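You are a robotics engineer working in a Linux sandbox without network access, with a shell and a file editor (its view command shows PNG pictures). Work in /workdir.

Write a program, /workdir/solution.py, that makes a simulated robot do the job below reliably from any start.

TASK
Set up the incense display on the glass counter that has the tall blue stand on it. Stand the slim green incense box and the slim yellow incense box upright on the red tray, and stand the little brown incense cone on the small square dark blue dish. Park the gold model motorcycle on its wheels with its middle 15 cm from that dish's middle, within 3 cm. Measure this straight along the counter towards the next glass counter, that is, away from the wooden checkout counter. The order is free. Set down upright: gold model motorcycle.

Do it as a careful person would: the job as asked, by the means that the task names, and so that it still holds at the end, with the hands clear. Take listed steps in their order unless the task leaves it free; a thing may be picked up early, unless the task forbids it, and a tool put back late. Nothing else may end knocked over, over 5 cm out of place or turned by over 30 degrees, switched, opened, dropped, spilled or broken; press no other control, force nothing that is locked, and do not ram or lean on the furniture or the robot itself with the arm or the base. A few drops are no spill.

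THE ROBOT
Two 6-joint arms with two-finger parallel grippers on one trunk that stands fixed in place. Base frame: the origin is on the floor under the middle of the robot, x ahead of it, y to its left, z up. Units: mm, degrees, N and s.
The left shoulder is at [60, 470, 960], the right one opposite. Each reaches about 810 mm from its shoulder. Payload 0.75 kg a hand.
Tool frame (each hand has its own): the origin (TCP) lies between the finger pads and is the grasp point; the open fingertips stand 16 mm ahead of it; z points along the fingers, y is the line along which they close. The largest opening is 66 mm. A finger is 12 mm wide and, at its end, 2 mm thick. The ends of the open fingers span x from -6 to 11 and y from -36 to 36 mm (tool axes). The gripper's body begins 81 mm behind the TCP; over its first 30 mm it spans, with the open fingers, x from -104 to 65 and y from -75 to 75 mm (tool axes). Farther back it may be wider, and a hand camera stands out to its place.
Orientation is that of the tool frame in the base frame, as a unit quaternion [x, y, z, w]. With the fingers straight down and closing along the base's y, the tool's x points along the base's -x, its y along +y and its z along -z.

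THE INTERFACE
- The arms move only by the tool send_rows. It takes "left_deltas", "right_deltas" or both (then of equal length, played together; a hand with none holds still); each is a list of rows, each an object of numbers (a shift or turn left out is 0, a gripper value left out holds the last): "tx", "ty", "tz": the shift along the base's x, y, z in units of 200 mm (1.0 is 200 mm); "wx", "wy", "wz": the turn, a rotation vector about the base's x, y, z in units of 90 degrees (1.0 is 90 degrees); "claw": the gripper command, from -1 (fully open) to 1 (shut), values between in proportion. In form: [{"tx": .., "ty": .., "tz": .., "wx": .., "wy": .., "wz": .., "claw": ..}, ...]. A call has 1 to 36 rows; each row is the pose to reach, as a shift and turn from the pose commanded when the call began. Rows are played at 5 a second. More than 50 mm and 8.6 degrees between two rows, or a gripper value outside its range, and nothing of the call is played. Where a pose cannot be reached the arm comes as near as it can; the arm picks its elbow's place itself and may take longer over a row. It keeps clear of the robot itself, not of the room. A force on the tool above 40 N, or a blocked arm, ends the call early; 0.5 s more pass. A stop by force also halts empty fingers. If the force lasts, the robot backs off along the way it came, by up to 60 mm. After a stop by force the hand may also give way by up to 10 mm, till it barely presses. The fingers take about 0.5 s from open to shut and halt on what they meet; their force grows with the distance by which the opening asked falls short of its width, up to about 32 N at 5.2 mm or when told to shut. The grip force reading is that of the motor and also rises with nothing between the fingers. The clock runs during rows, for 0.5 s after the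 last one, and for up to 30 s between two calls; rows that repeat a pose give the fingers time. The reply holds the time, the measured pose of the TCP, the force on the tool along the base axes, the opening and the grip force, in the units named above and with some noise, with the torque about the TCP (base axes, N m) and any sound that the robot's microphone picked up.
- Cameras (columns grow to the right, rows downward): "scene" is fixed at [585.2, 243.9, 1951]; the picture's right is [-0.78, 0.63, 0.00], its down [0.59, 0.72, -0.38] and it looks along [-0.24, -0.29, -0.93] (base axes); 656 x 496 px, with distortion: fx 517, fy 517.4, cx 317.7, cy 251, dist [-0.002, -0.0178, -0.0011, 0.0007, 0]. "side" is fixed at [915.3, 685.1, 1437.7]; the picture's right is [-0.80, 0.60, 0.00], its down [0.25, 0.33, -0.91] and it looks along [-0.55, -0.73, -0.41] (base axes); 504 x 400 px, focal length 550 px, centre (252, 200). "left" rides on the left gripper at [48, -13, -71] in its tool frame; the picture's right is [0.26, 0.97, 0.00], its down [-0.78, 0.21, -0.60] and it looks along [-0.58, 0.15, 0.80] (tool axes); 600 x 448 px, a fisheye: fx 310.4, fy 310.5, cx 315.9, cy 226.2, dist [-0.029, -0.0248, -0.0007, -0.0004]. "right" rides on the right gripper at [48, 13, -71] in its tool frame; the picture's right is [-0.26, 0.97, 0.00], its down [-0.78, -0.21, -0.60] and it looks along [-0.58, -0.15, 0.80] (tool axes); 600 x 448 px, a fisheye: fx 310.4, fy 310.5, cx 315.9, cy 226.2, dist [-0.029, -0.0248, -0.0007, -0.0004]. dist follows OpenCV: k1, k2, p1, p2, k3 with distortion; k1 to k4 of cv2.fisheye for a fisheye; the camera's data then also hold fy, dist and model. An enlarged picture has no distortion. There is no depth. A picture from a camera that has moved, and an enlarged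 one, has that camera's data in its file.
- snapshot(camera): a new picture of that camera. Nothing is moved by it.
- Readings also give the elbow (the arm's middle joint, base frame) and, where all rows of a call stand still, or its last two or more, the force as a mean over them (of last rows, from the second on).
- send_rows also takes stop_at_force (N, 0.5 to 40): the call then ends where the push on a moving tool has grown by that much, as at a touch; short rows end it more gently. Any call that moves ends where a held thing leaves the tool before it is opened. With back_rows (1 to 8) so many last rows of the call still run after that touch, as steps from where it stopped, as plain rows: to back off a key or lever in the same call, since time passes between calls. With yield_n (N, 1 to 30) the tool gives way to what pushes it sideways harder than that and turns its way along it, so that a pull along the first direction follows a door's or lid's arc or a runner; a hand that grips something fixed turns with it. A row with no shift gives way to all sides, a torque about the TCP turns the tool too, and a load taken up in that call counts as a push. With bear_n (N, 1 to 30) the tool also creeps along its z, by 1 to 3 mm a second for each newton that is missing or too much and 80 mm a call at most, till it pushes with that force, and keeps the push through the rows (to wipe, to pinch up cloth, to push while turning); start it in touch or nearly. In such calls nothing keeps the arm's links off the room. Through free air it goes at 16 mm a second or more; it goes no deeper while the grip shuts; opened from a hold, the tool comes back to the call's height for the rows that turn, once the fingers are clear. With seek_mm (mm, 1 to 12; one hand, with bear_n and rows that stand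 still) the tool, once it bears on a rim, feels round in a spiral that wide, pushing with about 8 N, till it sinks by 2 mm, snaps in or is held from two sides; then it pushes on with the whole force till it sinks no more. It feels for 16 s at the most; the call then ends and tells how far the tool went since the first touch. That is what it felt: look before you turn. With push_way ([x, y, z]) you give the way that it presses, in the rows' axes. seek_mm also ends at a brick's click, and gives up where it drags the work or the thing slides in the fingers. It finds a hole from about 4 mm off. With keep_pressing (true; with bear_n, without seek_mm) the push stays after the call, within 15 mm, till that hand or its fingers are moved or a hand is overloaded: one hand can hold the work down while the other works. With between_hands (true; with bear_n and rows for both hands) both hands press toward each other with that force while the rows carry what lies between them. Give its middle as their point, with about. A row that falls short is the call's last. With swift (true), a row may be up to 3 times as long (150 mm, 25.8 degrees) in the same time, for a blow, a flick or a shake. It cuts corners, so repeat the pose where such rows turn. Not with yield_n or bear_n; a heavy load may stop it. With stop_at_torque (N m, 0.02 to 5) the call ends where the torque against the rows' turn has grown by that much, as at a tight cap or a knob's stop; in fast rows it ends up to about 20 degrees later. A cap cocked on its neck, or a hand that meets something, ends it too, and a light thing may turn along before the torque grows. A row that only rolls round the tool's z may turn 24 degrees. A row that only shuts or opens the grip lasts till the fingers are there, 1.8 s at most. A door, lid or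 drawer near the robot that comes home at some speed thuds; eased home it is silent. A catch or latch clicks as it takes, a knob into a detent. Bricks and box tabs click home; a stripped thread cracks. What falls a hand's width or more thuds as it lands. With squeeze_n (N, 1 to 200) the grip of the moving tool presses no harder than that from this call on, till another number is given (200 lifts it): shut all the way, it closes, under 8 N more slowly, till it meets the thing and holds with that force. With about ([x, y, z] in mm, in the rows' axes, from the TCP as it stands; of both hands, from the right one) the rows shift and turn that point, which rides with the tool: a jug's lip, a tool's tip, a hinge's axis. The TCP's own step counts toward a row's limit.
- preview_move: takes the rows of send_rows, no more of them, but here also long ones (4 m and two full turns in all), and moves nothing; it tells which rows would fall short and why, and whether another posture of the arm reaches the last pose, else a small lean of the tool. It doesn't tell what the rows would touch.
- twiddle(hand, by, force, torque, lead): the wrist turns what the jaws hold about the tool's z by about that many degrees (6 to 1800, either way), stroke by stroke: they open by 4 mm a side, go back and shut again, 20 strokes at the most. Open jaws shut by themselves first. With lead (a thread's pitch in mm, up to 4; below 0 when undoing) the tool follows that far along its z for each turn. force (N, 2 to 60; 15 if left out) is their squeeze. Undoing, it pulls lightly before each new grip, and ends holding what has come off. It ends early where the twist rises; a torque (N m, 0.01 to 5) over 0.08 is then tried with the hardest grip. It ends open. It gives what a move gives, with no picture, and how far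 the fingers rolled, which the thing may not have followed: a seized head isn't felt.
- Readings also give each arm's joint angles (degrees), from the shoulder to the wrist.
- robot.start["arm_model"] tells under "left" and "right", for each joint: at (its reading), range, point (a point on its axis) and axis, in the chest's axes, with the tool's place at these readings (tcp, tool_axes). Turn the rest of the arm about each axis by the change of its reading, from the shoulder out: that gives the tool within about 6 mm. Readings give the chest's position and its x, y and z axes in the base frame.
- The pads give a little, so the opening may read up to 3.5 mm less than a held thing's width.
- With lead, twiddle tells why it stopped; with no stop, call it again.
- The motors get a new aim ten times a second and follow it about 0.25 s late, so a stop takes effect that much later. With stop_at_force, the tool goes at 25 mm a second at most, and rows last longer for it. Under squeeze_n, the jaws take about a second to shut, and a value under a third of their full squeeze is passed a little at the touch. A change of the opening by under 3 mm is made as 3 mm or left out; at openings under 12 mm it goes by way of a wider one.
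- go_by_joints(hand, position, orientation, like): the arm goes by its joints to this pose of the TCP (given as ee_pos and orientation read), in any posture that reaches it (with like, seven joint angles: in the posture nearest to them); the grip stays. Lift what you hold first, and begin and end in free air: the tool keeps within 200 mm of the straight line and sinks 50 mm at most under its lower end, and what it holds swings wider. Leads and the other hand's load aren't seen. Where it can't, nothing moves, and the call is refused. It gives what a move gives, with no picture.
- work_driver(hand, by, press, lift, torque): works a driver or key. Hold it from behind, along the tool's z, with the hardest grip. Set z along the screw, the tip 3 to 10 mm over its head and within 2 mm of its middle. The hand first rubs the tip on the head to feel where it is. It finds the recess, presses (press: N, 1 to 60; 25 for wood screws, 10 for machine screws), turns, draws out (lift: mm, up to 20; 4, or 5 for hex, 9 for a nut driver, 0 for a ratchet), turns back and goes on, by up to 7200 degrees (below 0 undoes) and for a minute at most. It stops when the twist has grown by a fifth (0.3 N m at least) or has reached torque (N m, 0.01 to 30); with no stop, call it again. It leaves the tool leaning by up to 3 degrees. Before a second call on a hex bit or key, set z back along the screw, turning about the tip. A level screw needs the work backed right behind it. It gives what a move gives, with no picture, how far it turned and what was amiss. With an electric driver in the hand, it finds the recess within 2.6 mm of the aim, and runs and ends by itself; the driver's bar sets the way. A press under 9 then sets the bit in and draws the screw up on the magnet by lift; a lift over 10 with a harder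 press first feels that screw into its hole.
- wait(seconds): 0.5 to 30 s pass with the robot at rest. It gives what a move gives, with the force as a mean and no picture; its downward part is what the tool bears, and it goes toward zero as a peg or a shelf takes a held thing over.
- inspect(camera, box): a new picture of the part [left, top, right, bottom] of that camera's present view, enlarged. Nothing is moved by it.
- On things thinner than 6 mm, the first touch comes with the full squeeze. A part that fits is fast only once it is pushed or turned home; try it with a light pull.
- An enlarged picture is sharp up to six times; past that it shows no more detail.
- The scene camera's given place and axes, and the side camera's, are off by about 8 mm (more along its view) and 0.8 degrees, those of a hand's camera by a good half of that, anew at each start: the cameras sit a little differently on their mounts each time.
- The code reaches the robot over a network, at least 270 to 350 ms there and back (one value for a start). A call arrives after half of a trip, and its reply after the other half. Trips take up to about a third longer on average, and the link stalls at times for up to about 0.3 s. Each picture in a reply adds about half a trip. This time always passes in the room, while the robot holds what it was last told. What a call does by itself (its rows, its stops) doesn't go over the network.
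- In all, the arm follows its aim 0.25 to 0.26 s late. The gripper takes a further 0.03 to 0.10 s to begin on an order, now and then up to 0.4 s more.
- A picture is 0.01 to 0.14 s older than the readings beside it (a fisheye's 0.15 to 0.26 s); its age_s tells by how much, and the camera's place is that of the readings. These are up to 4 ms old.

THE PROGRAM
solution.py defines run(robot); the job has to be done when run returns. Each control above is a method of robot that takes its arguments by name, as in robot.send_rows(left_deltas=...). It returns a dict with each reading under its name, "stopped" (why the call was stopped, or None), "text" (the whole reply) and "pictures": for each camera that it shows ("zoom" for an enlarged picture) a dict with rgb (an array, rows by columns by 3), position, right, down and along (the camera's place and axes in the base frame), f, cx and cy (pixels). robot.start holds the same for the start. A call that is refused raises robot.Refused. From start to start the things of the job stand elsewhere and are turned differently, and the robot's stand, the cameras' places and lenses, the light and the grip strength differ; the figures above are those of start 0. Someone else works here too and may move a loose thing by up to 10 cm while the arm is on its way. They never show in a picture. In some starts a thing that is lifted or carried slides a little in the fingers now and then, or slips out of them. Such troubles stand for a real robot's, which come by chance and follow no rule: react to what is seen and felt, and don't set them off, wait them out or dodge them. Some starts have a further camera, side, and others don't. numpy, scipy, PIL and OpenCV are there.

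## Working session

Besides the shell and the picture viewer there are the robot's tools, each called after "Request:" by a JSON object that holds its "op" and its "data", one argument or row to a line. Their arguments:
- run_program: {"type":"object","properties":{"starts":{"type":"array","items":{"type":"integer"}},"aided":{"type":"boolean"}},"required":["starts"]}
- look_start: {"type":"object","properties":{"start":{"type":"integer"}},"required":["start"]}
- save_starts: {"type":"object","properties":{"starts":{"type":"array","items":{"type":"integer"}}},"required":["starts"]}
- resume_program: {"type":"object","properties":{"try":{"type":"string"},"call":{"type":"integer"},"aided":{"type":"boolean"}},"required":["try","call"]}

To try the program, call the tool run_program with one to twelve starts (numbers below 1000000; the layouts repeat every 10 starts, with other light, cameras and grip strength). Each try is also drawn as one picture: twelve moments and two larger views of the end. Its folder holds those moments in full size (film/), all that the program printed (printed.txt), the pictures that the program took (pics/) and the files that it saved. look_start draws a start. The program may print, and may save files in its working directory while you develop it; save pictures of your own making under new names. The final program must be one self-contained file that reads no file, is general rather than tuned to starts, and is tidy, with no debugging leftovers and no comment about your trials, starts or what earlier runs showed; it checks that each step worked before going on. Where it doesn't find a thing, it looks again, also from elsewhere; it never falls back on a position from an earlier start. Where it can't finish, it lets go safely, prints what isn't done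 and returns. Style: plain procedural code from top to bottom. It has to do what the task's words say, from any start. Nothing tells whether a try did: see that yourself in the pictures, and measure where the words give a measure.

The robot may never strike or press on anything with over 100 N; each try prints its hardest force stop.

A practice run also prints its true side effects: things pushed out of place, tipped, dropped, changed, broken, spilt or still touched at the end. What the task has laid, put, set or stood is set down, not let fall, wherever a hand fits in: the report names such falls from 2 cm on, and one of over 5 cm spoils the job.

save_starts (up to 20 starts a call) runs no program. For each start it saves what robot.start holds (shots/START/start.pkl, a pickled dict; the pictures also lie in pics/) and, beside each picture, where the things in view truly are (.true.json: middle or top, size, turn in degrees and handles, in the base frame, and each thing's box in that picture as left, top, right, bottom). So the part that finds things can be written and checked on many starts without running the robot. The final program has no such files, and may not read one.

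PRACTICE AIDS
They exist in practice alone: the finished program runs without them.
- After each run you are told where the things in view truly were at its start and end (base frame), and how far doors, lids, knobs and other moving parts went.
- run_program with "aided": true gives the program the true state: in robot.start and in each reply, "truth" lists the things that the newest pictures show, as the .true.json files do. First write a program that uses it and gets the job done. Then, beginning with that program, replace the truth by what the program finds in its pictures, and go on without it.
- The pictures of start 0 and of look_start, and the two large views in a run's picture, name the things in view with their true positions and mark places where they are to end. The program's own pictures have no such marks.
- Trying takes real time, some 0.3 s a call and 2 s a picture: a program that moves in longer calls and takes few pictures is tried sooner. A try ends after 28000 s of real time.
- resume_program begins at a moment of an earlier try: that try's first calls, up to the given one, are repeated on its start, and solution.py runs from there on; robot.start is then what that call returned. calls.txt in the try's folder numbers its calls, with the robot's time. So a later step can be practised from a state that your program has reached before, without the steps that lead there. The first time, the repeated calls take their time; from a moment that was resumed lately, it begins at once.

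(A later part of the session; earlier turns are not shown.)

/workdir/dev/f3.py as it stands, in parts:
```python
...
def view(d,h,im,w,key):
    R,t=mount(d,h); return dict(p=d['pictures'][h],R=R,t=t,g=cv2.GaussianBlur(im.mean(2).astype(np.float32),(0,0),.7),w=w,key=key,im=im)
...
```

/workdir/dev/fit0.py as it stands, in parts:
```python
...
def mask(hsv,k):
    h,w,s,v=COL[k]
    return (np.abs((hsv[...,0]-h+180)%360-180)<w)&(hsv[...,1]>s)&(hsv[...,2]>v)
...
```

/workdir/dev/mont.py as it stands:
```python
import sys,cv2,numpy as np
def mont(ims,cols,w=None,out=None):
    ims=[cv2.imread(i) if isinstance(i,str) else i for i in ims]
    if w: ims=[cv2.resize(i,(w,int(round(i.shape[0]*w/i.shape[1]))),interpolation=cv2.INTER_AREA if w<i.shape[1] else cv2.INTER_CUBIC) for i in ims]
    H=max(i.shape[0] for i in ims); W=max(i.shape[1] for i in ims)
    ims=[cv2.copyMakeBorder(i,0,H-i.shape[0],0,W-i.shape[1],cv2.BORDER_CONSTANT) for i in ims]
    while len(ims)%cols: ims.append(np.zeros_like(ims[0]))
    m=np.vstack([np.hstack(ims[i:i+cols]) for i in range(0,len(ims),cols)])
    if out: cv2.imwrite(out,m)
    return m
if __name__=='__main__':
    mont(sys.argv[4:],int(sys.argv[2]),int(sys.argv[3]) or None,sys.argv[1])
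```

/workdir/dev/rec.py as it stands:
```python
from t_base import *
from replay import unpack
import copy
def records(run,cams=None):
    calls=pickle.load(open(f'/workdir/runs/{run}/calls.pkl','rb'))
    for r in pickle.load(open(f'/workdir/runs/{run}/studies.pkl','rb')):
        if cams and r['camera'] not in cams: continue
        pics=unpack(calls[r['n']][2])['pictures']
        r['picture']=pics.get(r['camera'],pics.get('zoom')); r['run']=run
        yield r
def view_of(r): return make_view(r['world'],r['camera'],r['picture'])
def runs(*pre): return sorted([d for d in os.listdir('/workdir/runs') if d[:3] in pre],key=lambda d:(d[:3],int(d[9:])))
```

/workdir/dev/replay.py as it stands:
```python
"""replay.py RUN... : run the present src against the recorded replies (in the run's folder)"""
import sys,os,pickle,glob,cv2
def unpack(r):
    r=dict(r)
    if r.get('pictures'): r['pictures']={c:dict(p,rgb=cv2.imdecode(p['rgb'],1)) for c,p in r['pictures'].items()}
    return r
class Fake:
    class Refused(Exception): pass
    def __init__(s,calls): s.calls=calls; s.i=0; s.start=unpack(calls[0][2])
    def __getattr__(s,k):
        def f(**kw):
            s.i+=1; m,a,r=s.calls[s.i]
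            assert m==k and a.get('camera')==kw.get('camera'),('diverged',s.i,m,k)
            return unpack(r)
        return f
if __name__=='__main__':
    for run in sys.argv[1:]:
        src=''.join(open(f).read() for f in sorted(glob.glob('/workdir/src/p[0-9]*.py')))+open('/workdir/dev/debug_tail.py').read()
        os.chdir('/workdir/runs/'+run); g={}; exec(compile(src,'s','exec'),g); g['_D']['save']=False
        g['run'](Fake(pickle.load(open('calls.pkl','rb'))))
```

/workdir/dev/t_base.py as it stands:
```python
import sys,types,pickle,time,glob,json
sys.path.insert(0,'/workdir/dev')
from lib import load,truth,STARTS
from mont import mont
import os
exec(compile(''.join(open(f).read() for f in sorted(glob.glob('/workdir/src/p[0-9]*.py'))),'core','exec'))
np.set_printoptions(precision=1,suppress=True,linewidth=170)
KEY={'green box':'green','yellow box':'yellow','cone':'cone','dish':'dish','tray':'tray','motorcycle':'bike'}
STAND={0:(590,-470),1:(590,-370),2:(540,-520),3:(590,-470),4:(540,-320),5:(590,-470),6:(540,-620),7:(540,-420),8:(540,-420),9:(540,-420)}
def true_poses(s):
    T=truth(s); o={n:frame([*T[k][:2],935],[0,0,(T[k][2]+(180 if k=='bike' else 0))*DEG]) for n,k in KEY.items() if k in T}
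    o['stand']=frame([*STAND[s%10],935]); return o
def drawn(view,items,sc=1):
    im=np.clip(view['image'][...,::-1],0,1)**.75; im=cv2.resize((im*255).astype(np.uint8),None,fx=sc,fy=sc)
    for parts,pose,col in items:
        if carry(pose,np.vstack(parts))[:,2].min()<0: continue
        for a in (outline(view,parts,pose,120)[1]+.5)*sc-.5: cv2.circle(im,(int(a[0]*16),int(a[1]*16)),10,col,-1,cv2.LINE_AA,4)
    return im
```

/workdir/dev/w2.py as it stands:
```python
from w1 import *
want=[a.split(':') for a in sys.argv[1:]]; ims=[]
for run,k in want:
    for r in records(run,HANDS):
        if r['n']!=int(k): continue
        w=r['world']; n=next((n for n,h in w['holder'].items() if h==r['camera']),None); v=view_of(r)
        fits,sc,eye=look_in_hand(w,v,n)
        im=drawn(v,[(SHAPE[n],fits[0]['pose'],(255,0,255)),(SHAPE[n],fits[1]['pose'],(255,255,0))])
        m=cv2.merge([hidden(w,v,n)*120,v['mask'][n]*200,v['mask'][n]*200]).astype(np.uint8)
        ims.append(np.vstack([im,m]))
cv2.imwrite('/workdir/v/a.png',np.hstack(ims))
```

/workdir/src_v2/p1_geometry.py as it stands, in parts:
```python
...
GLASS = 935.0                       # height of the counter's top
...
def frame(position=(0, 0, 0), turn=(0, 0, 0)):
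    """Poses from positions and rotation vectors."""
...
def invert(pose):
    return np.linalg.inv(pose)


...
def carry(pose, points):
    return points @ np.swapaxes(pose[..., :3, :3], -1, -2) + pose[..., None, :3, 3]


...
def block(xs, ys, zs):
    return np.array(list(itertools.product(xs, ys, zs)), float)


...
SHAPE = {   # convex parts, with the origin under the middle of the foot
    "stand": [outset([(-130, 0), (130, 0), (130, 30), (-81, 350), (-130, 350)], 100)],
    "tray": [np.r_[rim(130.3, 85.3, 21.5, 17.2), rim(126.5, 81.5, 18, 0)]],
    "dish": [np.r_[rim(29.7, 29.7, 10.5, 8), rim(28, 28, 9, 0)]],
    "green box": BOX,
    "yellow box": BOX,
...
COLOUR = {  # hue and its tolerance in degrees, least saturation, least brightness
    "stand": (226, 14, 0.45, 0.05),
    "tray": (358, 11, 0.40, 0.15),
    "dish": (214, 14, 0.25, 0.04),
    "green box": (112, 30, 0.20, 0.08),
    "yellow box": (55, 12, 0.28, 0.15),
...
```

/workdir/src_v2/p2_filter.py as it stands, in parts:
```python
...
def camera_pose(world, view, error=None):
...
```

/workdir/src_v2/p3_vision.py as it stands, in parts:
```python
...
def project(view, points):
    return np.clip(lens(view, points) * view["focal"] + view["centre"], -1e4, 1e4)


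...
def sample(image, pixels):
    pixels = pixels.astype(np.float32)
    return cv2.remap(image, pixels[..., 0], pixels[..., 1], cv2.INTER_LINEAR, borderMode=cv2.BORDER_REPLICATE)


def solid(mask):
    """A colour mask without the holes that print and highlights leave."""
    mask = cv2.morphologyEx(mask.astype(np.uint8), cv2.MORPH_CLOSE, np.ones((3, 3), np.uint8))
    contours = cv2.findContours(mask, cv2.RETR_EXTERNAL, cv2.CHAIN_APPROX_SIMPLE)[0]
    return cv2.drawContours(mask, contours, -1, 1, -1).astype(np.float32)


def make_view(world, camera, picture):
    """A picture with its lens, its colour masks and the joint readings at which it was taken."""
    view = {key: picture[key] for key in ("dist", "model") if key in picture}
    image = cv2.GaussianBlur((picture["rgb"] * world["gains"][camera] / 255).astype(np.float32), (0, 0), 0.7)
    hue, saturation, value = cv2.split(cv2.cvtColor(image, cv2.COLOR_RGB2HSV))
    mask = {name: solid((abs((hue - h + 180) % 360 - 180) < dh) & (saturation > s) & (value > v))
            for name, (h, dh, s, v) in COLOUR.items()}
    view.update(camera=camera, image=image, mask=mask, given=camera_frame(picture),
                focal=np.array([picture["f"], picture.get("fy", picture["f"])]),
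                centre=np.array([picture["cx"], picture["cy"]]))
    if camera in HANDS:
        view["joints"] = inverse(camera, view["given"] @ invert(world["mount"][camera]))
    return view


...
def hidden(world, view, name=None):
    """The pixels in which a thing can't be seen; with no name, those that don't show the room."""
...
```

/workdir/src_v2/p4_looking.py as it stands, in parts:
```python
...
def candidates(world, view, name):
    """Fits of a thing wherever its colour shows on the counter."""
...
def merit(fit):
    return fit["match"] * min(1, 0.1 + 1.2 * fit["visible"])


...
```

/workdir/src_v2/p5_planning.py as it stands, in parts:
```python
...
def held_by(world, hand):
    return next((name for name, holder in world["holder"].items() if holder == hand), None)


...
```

View /workdir/v/a.png

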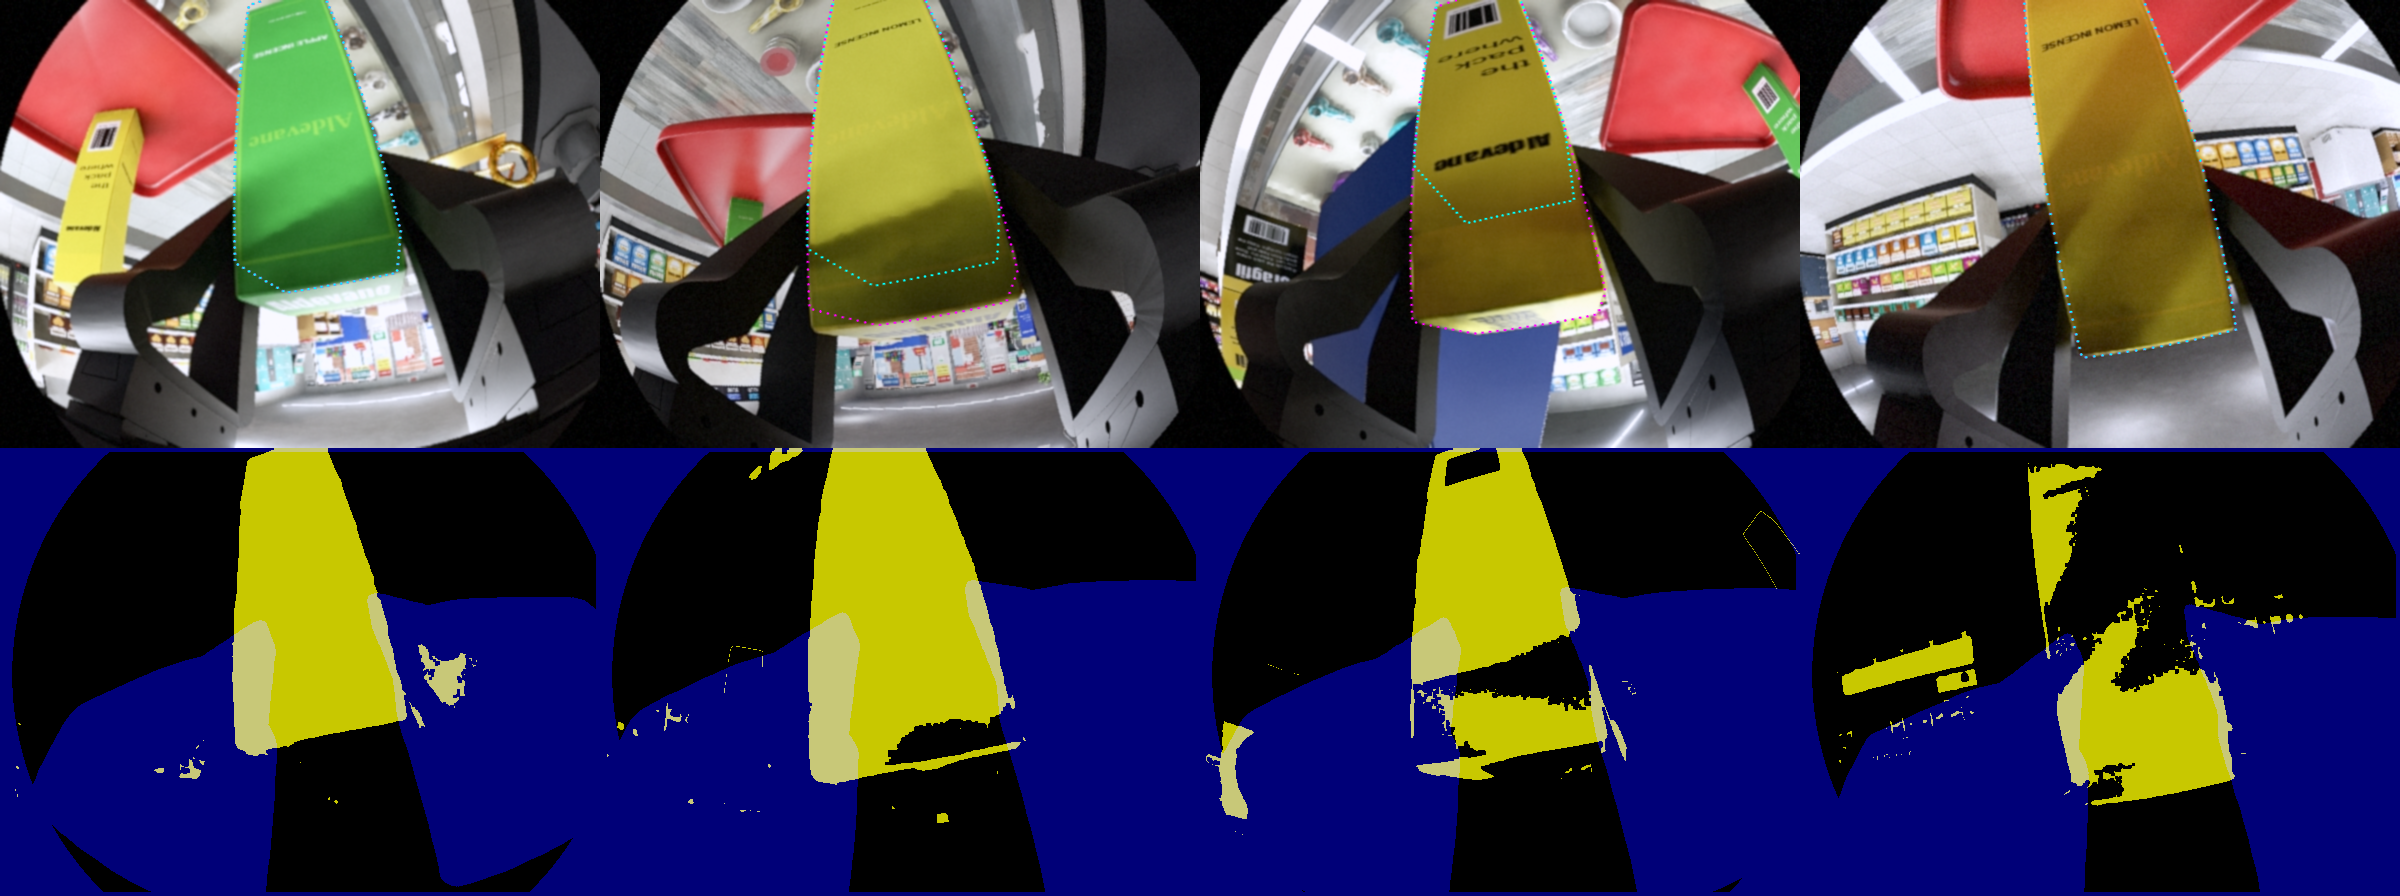

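```bash
cd /workdir && python3 - <<'EOF'
import re
p='src/p3_vision.py'; s=open(p).read()
old=s[s.index('    mask = {name: solid('):s.index('    view.update(camera=camera')]
new='''    mask = {}
    for name, (own_hue, tolerance, least_saturation, least_value) in COLOUR.items():
        if name == held_by(world, camera):      # it is shaded by the hand and tinted by what is under it
            tolerance, least_value = tolerance + 8, least_value / 3
        near = abs((hue - own_hue + 180) % 360 - 180) < tolerance
        mask[name] = solid(near & (saturation > least_saturation) & (value > least_value))
'''
s=s.replace(old,new); open(p,'w').write(s)
EOF
cd dev && python3 w2.py 010_start1:112 010_start17:85 010_start18:57 010_start6:44 &&  python3 w1.py cone 010 | cut -c1-80; python3 w1.py yellow 010 | cut -c1-110;  python3 w1.py motor 010 | cut -c1-110
```

```text
0_1 107 con T 1 m0.74 v0.65 z  1 xy 6 t 4 | m0.70 v0.62 z-10 xy 5 t37 | m0.65 v0
0_1 109 con T 1 m0.73 v0.63 z  1 xy 3 t 2 | m0.73 v0.74 z -5 xy 1 t 9 | m0.74 v0
0_1 112 con T 0 m0.71 v0.64 z  1 xy 1 t 0 | m0.64 v0.62 z -3 xy 3 t20 | m0.66 v0
0_6 107 con T 0 m0.96 v0.69 z  1 xy 4 t 2 | m0.96 v0.69 z  1 xy 4 t 2 | m0.96 v0
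0_6 109 con T 1 m0.88 v0.69 z  1 xy 4 t 2 | m0.89 v0.68 z  2 xy 5 t 5 | m0.88 v0
0_6 113 con T 1 m0.95 v0.69 z  0 xy 4 t 2 | m0.95 v0.69 z  0 xy 4 t 2 | m0.95 v0
0_12 112 con T 0 m1.00 v0.40 z  1 xy 2 t 1 | m1.00 v0.40 z  1 xy 2 t 1 | m1.00 v
0_12 114 con T 1 m1.00 v0.41 z  1 xy 2 t 2 | m1.00 v0.40 z  1 xy 2 t 1 | m1.00 v
0_12 117 con T 0 m1.00 v0.41 z  1 xy 1 t 0 | m1.00 v0.41 z  1 xy 1 t 0 | m1.00 v
0_14 100 con T 0 m0.84 v0.60 z  1 xy 2 t 2 | m0.84 v0.60 z  1 xy 2 t 2 | m0.84 v
0_14 102 con T 1 m0.92 v0.61 z -0 xy 3 t 1 | m0.94 v0.62 z -0 xy 3 t 1 | m0.92 v
0_14 106 con T 1 m0.90 v0.62 z  2 xy 0 t 2 | m0.90 v0.62 z  2 xy 0 t 2 | m0.90 v
0_15 76 con T 1 m0.86 v0.52 z  1 xy 1 t 2 | m0.86 v0.52 z  1 xy 1 t 1 | m0.86 v0
0_15 79 con T 1 m0.93 v0.52 z  1 xy 2 t 2 | m0.93 v0.52 z  1 xy 2 t 2 | m0.90 v0
0_15 83 con T 1 m0.86 v0.53 z  1 xy 1 t 2 | m0.83 v0.51 z  1 xy 0 t 3 | m0.81 v0
0_17 85 con T 0 m0.62 v0.69 z  2 xy 4 t 2 | m0.61 v0.60 z  2 xy 9 t32 | m0.57 v0
0_17 88 con T 0 m0.81 v0.70 z  1 xy 3 t 0 | m0.82 v0.70 z  1 xy 4 t 7 | m0.81 v0
0_17 91 con T 1 m0.72 v0.70 z  1 xy 4 t 1 | m0.72 v0.70 z  1 xy 4 t 4 | m0.72 v0
0_18 83 con T 0 m1.00 v0.53 z  1 xy 1 t 2 | m1.00 v0.53 z  1 xy 1 t 2 | m1.00 v0
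0_18 85 con T 0 m0.95 v0.54 z -0 xy 0 t 2 | m0.95 v0.54 z -0 xy 0 t 2 | m0.98 v0
0_18 88 con T 1 m1.00 v0.53 z -0 xy 2 t 0 | m1.00 v0.53 z -0 xy 2 t 0 | m0.95 v0
0_19 90 con T 0 m0.67 v0.60 z -0 xy 3 t 1 | m0.71 v0.63 z-10 xy 8 t32 | m0.53 v0
0_19 92 con T 1 m0.62 v0.59 z -1 xy 4 t 1 | m0.78 v0.57 z -1 xy 9 t24 | m0.76 v0
0_19 95 con T 0 m0.67 v0.60 z  0 xy 4 t 1 | m0.77 v0.58 z -0 xy 8 t20 | m0.77 v0
0_1 32 yel T 0 m0.95 v0.47 z  0 xy 3 t 0 | m0.95 v0.47 z  0 xy 3 t 0 | m0.97 v0.46 z  0 xy 3 t 1 | m0.97 v0.44
0_1 34 yel T 0 m1.00 v0.46 z -2 xy 2 t 1 | m1.00 v0.47 z -2 xy 2 t 1 | m1.00 v0.46 z -2 xy 2 t 1 | m1.00 v0.46
0_1 37 yel T 0 m0.97 v0.46 z -2 xy 3 t 1 | m1.00 v0.47 z -2 xy 3 t 1 | m0.97 v0.46 z -2 xy 3 t 1 | m1.00 v0.46
0_6 39 yel T 0 m0.97 v0.46 z  0 xy 2 t 1 | m0.97 v0.46 z  0 xy 2 t 1 | m0.97 v0.46 z  0 xy 1 t 0 | m0.97 v0.46
0_6 41 yel T 1 m0.97 v0.46 z -1 xy 1 t 1 | m0.97 v0.46 z -1 xy 1 t 1 | m0.97 v0.46 z -1 xy 1 t 1 | m0.97 v0.46
0_6 44 yel T 0 m0.86 v0.44 z -0 xy 1 t 1 | m0.89 v0.46 z -0 xy 0 t 1 | m0.86 v0.44 z -0 xy 1 t 1 | m0.89 v0.47
0_12 76 yel T 0 m0.97 v0.49 z -5 xy 2 t 0 | m0.95 v0.49 z -5 xy 2 t 0 | m0.67 v0.48 z  4 xy 2 t 0 | m0.97 v0.4
0_12 78 yel T 1 m1.00 v0.48 z  2 xy 3 t 1 | m1.00 v0.47 z  2 xy 3 t 1 | m1.00 v0.48 z  2 xy 3 t 1 | m1.00 v0.4
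0_12 82 yel T 0 m1.00 v0.47 z  2 xy 2 t 0 | m1.00 v0.47 z  2 xy 2 t 0 | m1.00 v0.46 z  2 xy 2 t 1 | m1.00 v0.4
0_14 32 yel T 1 m1.00 v0.43 z -0 xy 3 t 1 | m1.00 v0.43 z  0 xy 3 t 2 | m1.00 v0.43 z -0 xy 3 t 1 | m1.00 v0.4
0_14 34 yel T 2 m0.97 v0.43 z  2 xy 5 t 1 | m1.00 v0.44 z  2 xy 5 t 1 | m1.00 v0.44 z  2 xy 5 t 2 | m1.00 v0.4
0_14 38 yel T 1 m1.00 v0.44 z  2 xy 2 t 1 | m1.00 v0.44 z  2 xy 2 t 1 | m1.00 v0.44 z  2 xy 2 t 1 | m0.97 v0.4
0_17 32 yel T 1 m1.00 v0.41 z -1 xy 6 t 1 | m1.00 v0.43 z -1 xy 6 t 2 | m0.97 v0.44 z -1 xy 6 t 2 | m0.39 v0.4
0_17 34 yel T 1 m1.00 v0.41 z  2 xy 8 t 1 | m1.00 v0.41 z  2 xy 8 t 3 | m1.00 v0.41 z  2 xy 8 t 1 | m1.00 v0.4
0_17 38 yel T 1 m1.00 v0.41 z  1 xy 4 t 0 | m1.00 v0.41 z  1 xy 4 t 1 | m1.00 v0.42 z  1 xy 5 t 1 | m1.00 v0.4
0_18 57 yel T 0 m0.74 v0.53 z -0 xy 2 t 0 | m0.93 v0.53 z -7 xy 2 t 0 | m0.90 v0.52 z -7 xy 2 t 0 | m0.93 v0.5
0_18 59 yel T 0 m0.67 v0.48 z -5 xy 3 t 2 | m0.68 v0.49 z -1 xy 3 t 2 | m0.45 v0.60 z -2 xy 5 t16 | m0.67 v0.4
0_18 62 yel T 0 m0.77 v0.53 z -3 xy 1 t 0 | m0.48 v0.59 z -0 xy 5 t15 | m0.77 v0.53 z -3 xy 1 t 0 | m0.73 v0.5
0_19 61 yel T 1 m0.88 v0.41 z  1 xy 3 t 0 | m0.91 v0.41 z  0 xy 3 t 2 | m0.88 v0.40 z  1 xy 3 t 1 | m0.88 v0.4
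0_19 63 yel T 1 m0.81 v0.38 z  1 xy 4 t 1 | m0.79 v0.42 z  2 xy 5 t 4 | m0.75 v0.40 z  0 xy 3 t 6 | m0.79 v0.4
0_19 68 yel T 0 m0.81 v0.38 z  0 xy 3 t 1 | m0.68 v0.42 z  2 xy 4 t 6 | m0.81 v0.40 z  0 xy 3 t 0 | m0.88 v0.4
0_1 133 mot T 1 m0.82 v0.54 z  1 xy 2 t 4 | m0.82 v0.55 z  1 xy 2 t 4 | m0.80 v0.55 z  1 xy 2 t 3 | m0.80 v0.5
0_1 135 mot T 0 m0.77 v0.54 z  1 xy 5 t 2 | m0.78 v0.53 z  1 xy 6 t 2 | m0.80 v0.53 z  1 xy 4 t 1 | m0.80 v0.5
0_1 138 mot T 1 m0.88 v0.54 z  1 xy 4 t 2 | m0.88 v0.54 z  1 xy 4 t 2 | m0.88 v0.54 z  1 xy 3 t 2 | m0.80 v0.5
0_6 142 mot T 0 m0.43 v0.45 z  0 xy 3 t 1 | m0.53 v0.48 z-10 xy 1 t 6 | m0.58 v0.50 z -5 xy 6 t 1 | m0.52 v0.4
0_6 144 mot T 5 m0.46 v0.47 z -8 xy 2 t 1 | m0.63 v0.51 z-10 xy 1 t 8 | m0.59 v0.47 z -6 xy 4 t 6 | m0.64 v0.5
0_6 148 mot T 6 m0.46 v0.47 z -9 xy 2 t 1 | m0.62 v0.51 z-10 xy 2 t10 | m0.62 v0.51 z -7 xy 2 t16 | m0.54 v0.4
0_12 146 mot T 1 m0.43 v0.54 z 18 xy 2 t 1 | m0.75 v0.60 z  1 xy 3 t 1 | m0.81 v0.61 z  0 xy 2 t 1 | m0.77 v0.
0_12 148 mot T 0 m0.43 v0.53 z 17 xy 2 t 2 | m0.79 v0.60 z  0 xy 1 t 0 | m0.79 v0.61 z  1 xy 2 t 0 | m0.81 v0.
0_12 155 mot T 0 m0.40 v0.52 z 16 xy 4 t 1 | m0.83 v0.58 z  0 xy 2 t 0 | m0.81 v0.58 z -0 xy 2 t 0 | m0.79 v0.
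0_14 141 mot T 0 m0.77 v0.55 z  2 xy 2 t 1 | m0.80 v0.57 z -2 xy 0 t 2 | m0.76 v0.57 z -2 xy 0 t 2 | m0.83 v0.
0_14 143 mot T 1 m0.74 v0.55 z  2 xy 3 t 3 | m0.74 v0.55 z  2 xy 3 t 3 | m0.82 v0.55 z  1 xy 1 t 1 | m0.83 v0.
0_14 147 mot T 1 m0.77 v0.55 z  2 xy 1 t 1 | m0.85 v0.56 z -0 xy 2 t 5 | m0.77 v0.54 z  2 xy 1 t 1 | m0.85 v0.
0_15 104 mot T 1 m0.78 v0.58 z  2 xy 1 t 1 | m0.87 v0.57 z  2 xy 1 t 5 | m0.78 v0.58 z  2 xy 1 t 1 | m0.80 v0.
0_15 106 mot T 0 m0.78 v0.58 z  2 xy 1 t 0 | m0.84 v0.59 z  2 xy 1 t 0 | m0.83 v0.54 z -2 xy 3 t 7 | m0.82 v0.
0_15 109 mot T 0 m0.81 v0.58 z  2 xy 2 t 1 | m0.83 v0.58 z  2 xy 1 t 0 | m0.81 v0.55 z -1 xy 3 t 6 | m0.82 v0.
0_17 112 mot T 1 m0.72 v0.51 z -0 xy 3 t 2 | m0.73 v0.51 z -0 xy 3 t 2 | m0.75 v0.50 z -0 xy 3 t 2 | m0.72 v0.
0_17 114 mot T 0 m0.72 v0.56 z -1 xy 4 t 0 | m0.74 v0.53 z  0 xy 3 t 2 | m0.74 v0.53 z -2 xy 6 t 6 | m0.78 v0.
0_17 118 mot T 1 m0.76 v0.56 z -1 xy 5 t 0 | m0.78 v0.56 z -1 xy 4 t 1 | m0.70 v0.56 z  0 xy 4 t 0 | m0.78 v0.
0_18 110 mot T 1 m0.75 v0.56 z  1 xy 1 t 1 | m0.83 v0.57 z  0 xy 1 t 1 | m0.82 v0.54 z -3 xy 2 t 7 | m0.83 v0.
0_18 112 mot T 0 m0.79 v0.58 z -0 xy 0 t 1 | m0.79 v0.58 z -1 xy 1 t 0 | m0.85 v0.56 z -5 xy 2 t 8 | m0.82 v0.
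0_18 116 mot T 0 m0.83 v0.58 z  1 xy 1 t 0 | m0.83 v0.58 z  1 xy 1 t 0 | m0.84 v0.57 z -3 xy 2 t 8 | m0.81 v0.
0_19 117 mot T 0 m0.84 v0.57 z  1 xy 4 t 2 | m0.78 v0.57 z  1 xy 4 t 2 | m0.80 v0.57 z  1 xy 4 t 1 | m0.80 v0.
0_19 119 mot T 1 m0.76 v0.57 z  0 xy 4 t 1 | m0.78 v0.57 z  0 xy 4 t 1 | m0.80 v0.55 z  0 xy 6 t 5 | m0.76 v0.
0_19 123 mot T 1 m0.82 v0.57 z  1 xy 5 t 2 | m0.85 v0.54 z  1 xy 6 t 1 | m0.86 v0.55 z  2 xy 5 t 5 | m0.82 v0.
```

View /workdir/v/a.png

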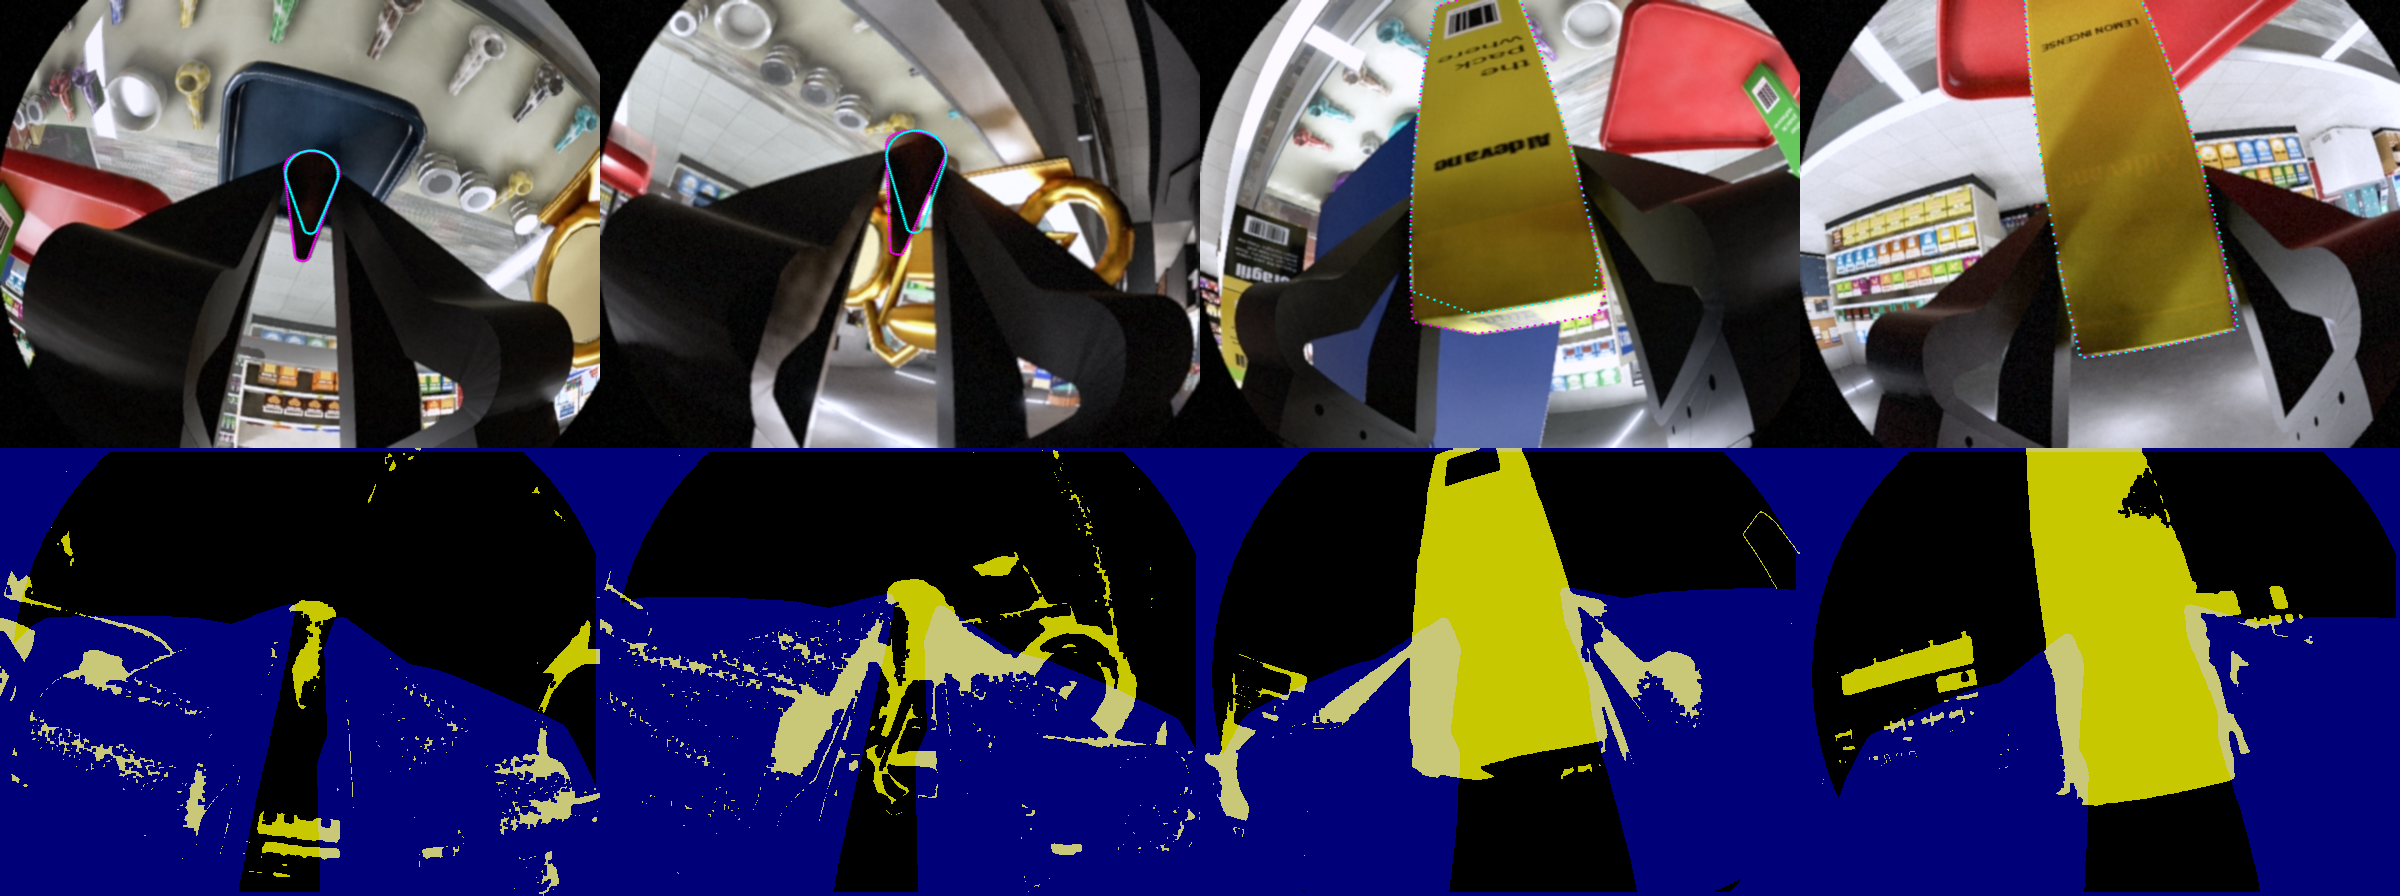

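```bash
cd /workdir && cat > dev/w3.py <<'EOF'
from rec import *
# stand search over all first-look views
for run in runs('009','010'):
    out=[]
    for r in records(run):
        if r['n']>20: break
        w=r['world']; w['last seen']={}; w['pose'].pop('stand',None); v=view_of(r)
        s=int(run.split('start')[1]); t0=time.time()
        c=sorted(candidates(w,v,'stand'),key=lambda f:-merit(f))
        if c:
            f=c[0]; P=camera_pose(w,v)@f['pose']
            out.append('%s m%.2f v%.2f e%3.0f|'%(r['camera'][:2],f['match'],f['visible'],np.linalg.norm(P[:2,3]-STAND[s%10])))
        else: out.append('%s %16s|'%(r['camera'][:2],''))
    print('%3s'%run[9:],*out)
EOF
cd dev && python3 w3.py; cd ..; python3 dev/mont.py v/a.png 4 500 runs/010_start6/o003_scene.jpg runs/010_start6/o0{0,1}*_right.jpg runs/010_start6/o0{0,1}*_left.jpg runs/010_start12/o003_scene.jpg runs/010_start12/o0{0,1}*_right.jpg 2>&1 | tail -1
```

```text
  1 sc                 | si m0.85 v0.51 e 21| ri m0.27 v1.00 e205| le                 | ri m0.00 v0.17 e288| sc                 | ri                 |
  2 sc                 | si m0.98 v0.56 e 29| ri                 | le                 | ri                 | sc                 | ri                 |
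  3 sc m0.43 v0.74 e 35| si m0.72 v1.00 e  4| ri m0.89 v0.43 e 45| le                 |
  4 sc                 | si m0.87 v0.84 e  7| ri m0.11 v0.44 e 63| le                 | ri m0.75 v0.80 e  4| sc                 | ri m0.00 v0.58 e152|
  5 sc m0.39 v0.54 e 44| si                 | ri m0.58 v0.56 e114| le                 | ri                 | sc                 | ri                 |
  6 sc                 | si                 | ri                 | le                 | ri m0.47 v0.21 e160| sc                 |
  7 sc                 | si                 | ri m0.58 v0.47 e159| le                 | ri m0.80 v0.79 e  7| sc                 | ri m0.68 v0.62 e  6|
  8 sc                 | si                 | ri m1.00 v0.48 e 17| le                 | ri                 | sc                 | ri                 |
  9 sc m0.65 v0.68 e 11| ri m0.59 v0.51 e173| le                 | ri                 | sc m0.65 v0.68 e  6| ri                 |
  1 sc                 | si m0.85 v0.51 e 21| ri m0.53 v0.44 e 22| ri m1.00 v0.54 e  2| le                 | le                 | sc                 |
  6 sc                 | si                 | ri                 | ri                 | le                 | le                 | sc                 |
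 12 sc                 | si                 | ri m1.00 v0.30 e 44| ri m0.04 v0.30 e 66| le                 | le                 | sc                 |
 14 sc                 | si m0.88 v1.00 e 18| ri m0.08 v0.46 e 56| ri m0.00 v0.37 e166| le                 | le                 | sc                 |
 15 sc m0.75 v0.59 e  3| si m0.84 v0.40 e334| ri m0.69 v0.48 e 18| ri m1.00 v0.32 e 11| le                 | le                 | sc m0.77 v0.59 e  5|
 17 sc m0.85 v0.58 e 14| si m0.84 v0.40 e 77| ri m0.55 v0.58 e328| ri m0.21 v0.52 e 69| le                 | le                 | sc m0.85 v0.58 e  6|
 18 sc m0.28 v0.67 e128| si m0.89 v1.00 e  7| ri m1.00 v0.46 e 16| ri m0.00 v0.40 e 66| le                 | le                 | sc m0.30 v0.70 e123|
 19 sc                 | si m0.63 v1.00 e240| ri m0.63 v0.51 e 56| ri m1.00 v0.40 e  3| le                 | le                 | sc                 |
AttributeError: 'NoneType' object has no attribute 'shape'
```

```bash
cd /workdir/dev && cat > w4.py <<'EOF'
from rec import *
rows=[]
for run in ['010_start6','010_start12','010_start17','010_start19']:
    ims=[]; s=int(run.split('start')[1])
    for r in records(run,('scene','side','right')):
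        if r['n']>17: break
        w=r['world']; v=view_of(r); eye=invert(camera_pose(w,v))
        im=drawn(v,[(SHAPE['stand'],eye@frame([*STAND[s%10],935]),(255,0,255))])
        e=cv2.Canny((v['mask']['stand']*255).astype(np.uint8),50,100)>0; im[e]=(0,255,0)
        ims.append(cv2.resize(im,(500,376)))
    rows.append(np.hstack(ims[:4]))
cv2.imwrite('/workdir/v/a.png',np.vstack(rows))
EOF
python3 w4.py
```

```text
(no output)
```

View /workdir/v/a.png

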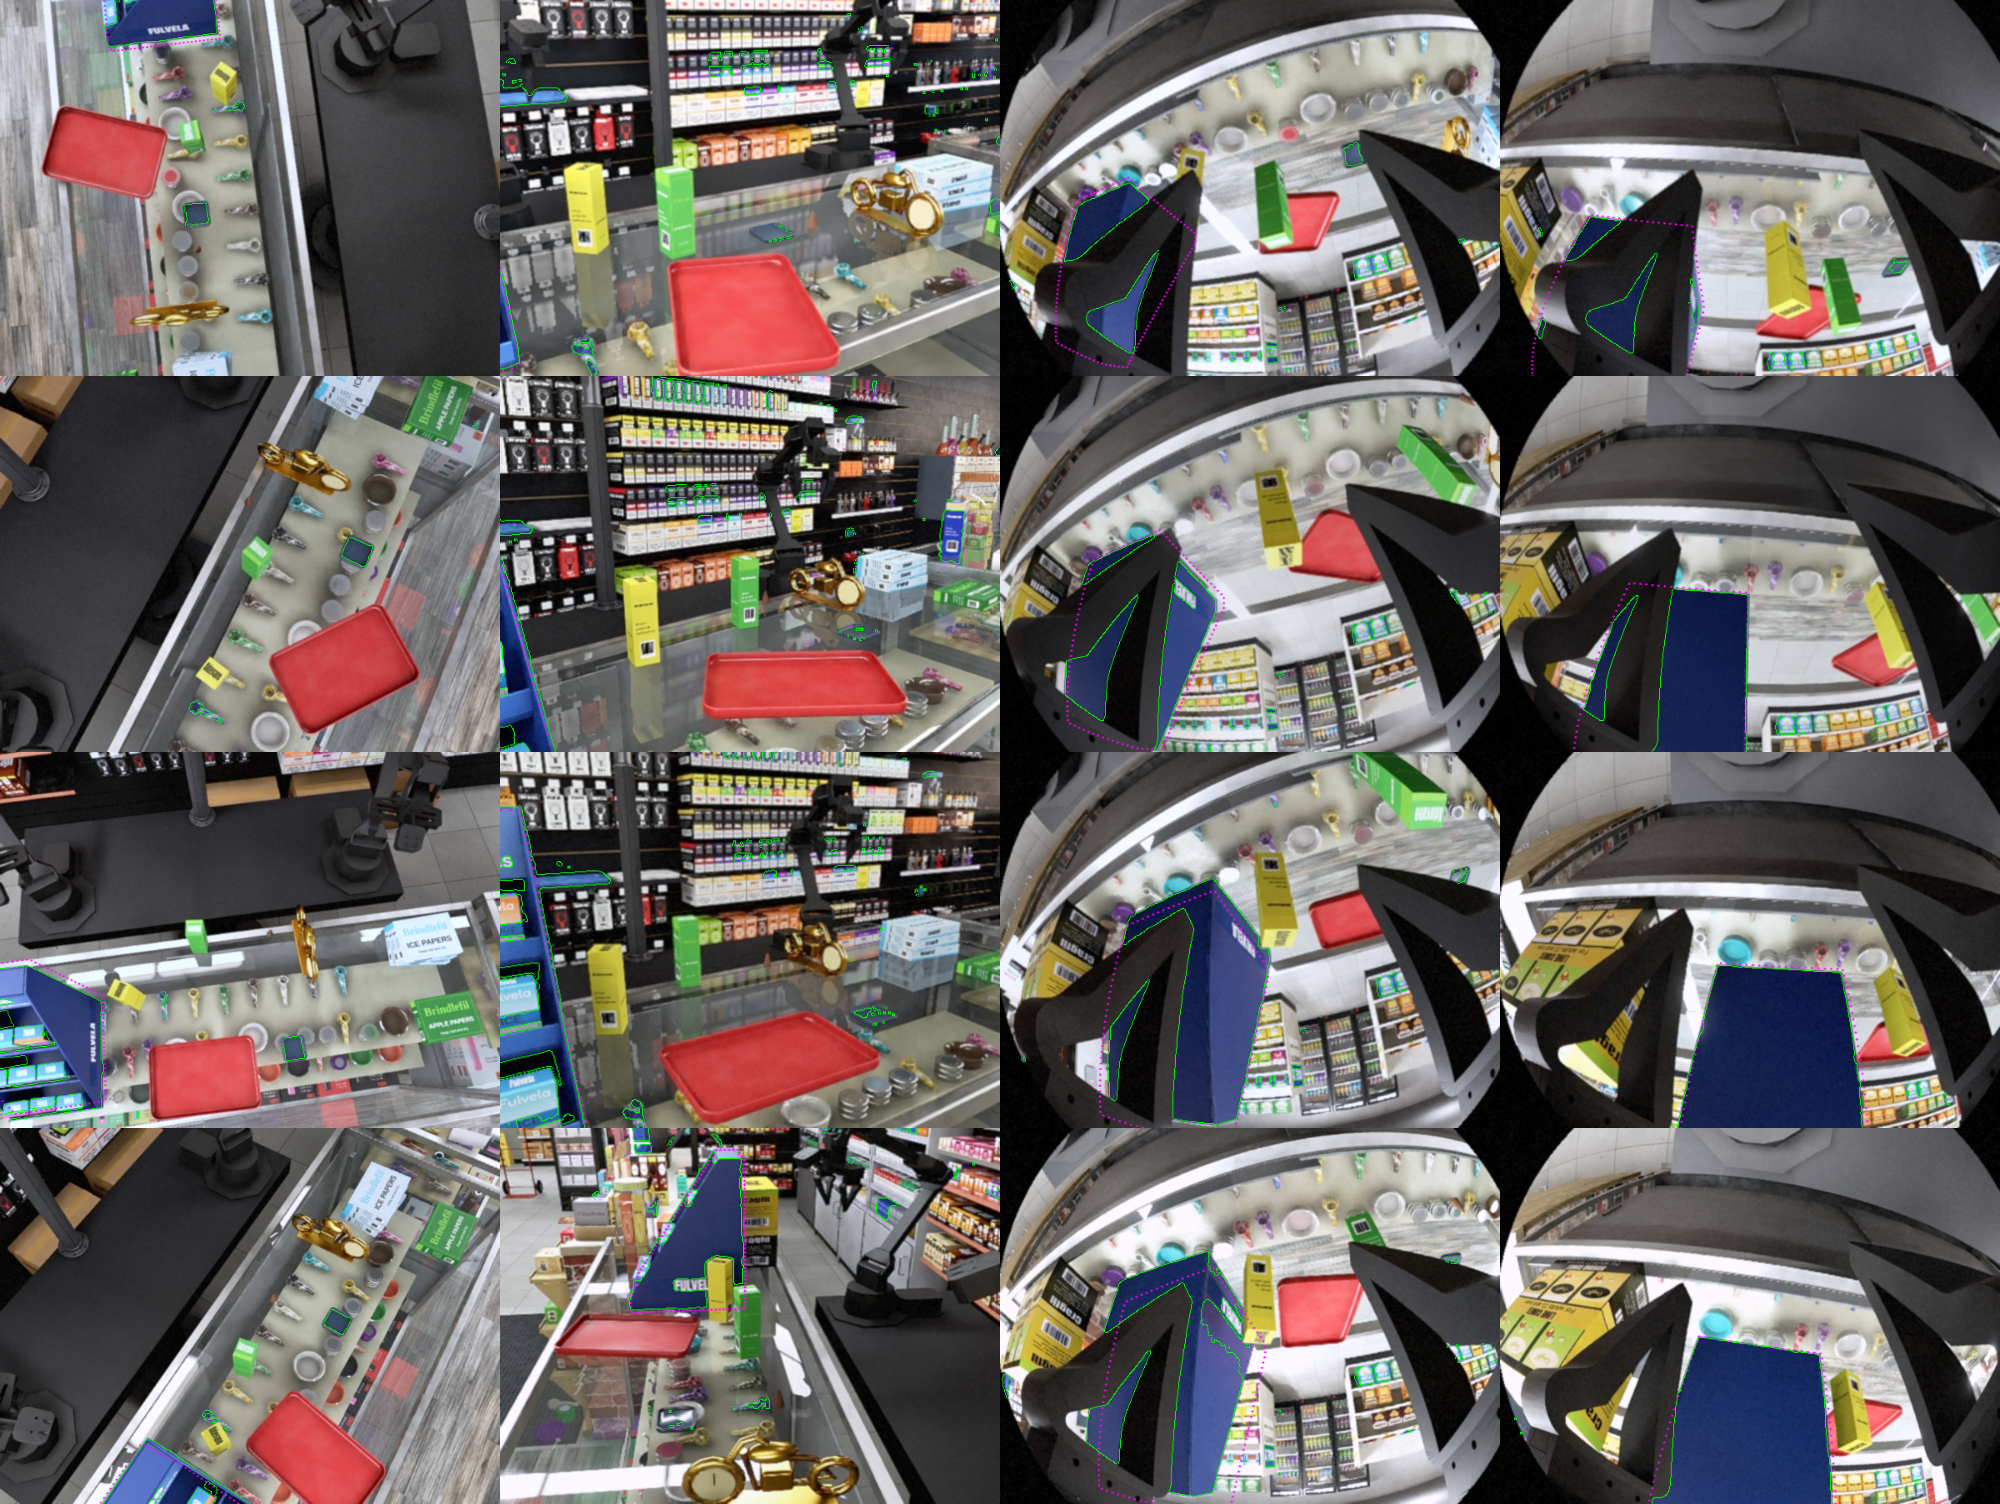

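```bash
cd /workdir && cat > dev/w5.py <<'EOF'
from rec import *
def stand_fits(world, views):
    spots = frame(block(np.arange(420, 760, 20), np.arange(-900, 0, 20), [GLASS]))
    points = np.vstack(SHAPE["stand"])
    inner = np.random.default_rng(0).dirichlet(np.full(len(points), 0.2), 300) @ points
    score = np.zeros(len(spots)); each=[]
    for view in views:
        eye, covered = invert(camera_pose(world, view)), hidden(world, view, "stand")
        local = carry(eye @ spots, inner)
        pixels = project(view, local)
        area = 1e5 / (local ** 2).sum(-1)
        each.append(((1.5 * sample(view["mask"]["stand"], pixels) - 1) * (1 - sample(covered, pixels)) * area).mean(1))
    return spots, np.array(each)
for run in runs('009','010'):
    out=[]; V=[]; s=int(run.split('start')[1])
    for r in records(run):
        if r['n']>20: break
        w=r['world']; 
        if len(V)<(4 if 'side' in w['gains'] else 3): V.append(view_of(r))
    w['pose'].pop('stand',None); t0=time.time()
    spots,E=stand_fits(w,V); 
    e=lambda sc:'%s %.2f'%((spots[sc.argmax()][:2,3]-STAND[s%10]).round(),sc.max())
    R=[i for i,v in enumerate(V) if v['camera']=='right']
    print('%3s'%run[9:],[v['camera'][:2] for v in V],'all',e(E.sum(0)),'right',e(E[R].sum(0)),'%.1fs'%(time.time()-t0))
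EOF
cd dev && python3 w5.py
```

```text
  1 ['sc', 'si', 'ri', 'le'] all [-10. -10.] 0.16 right [-10. -10.] 0.14 0.1s
  2 ['sc', 'si', 'ri', 'le'] all [ 0. 20.] 0.05 right [0. 0.] 0.02 0.1s
  3 ['sc', 'si', 'ri', 'le'] all [-10.  10.] 0.15 right [-30.  10.] 0.13 0.1s
  4 ['sc', 'si', 'ri', 'le'] all [-20.   0.] 0.26 right [-20.   0.] 0.23 0.1s
  5 ['sc', 'si', 'ri', 'le'] all [-10.  10.] 0.10 right [ 50. -10.] 0.08 0.1s
  6 ['sc', 'si', 'ri', 'le'] all [0. 0.] 0.01 right [-20.  20.] 0.00 0.1s
  7 ['sc', 'si', 'ri', 'le'] all [0. 0.] 0.15 right [0. 0.] 0.14 0.1s
  8 ['sc', 'si', 'ri', 'le'] all [20.  0.] 0.13 right [20.  0.] 0.12 0.1s
  9 ['sc', 'ri', 'le', 'ri'] all [20.  0.] 0.07 right [120. -60.] 0.08 0.1s
  1 ['sc', 'si', 'ri', 'ri'] all [-10. -10.] 0.30 right [-10. -10.] 0.28 0.1s
  6 ['sc', 'si', 'ri', 'ri'] all [0. 0.] 0.01 right [-20.   0.] 0.00 0.1s
 12 ['sc', 'si', 'ri', 'ri'] all [0. 0.] 0.12 right [0. 0.] 0.12 0.1s
 14 ['sc', 'si', 'ri', 'ri'] all [-40.   0.] 0.46 right [-80.   0.] 0.46 0.1s
 15 ['sc', 'si', 'ri', 'ri'] all [-30.  10.] 0.23 right [-30.  10.] 0.22 0.1s
 17 ['sc', 'si', 'ri', 'ri'] all [-20.   0.] 0.35 right [-20.   0.] 0.35 0.1s
 18 ['sc', 'si', 'ri', 'ri'] all [-20.   0.] 0.37 right [-20.   0.] 0.34 0.1s
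 19 ['sc', 'si', 'ri', 'ri'] all [-20.   0.] 0.25 right [-20.   0.] 0.22 0.1s
```

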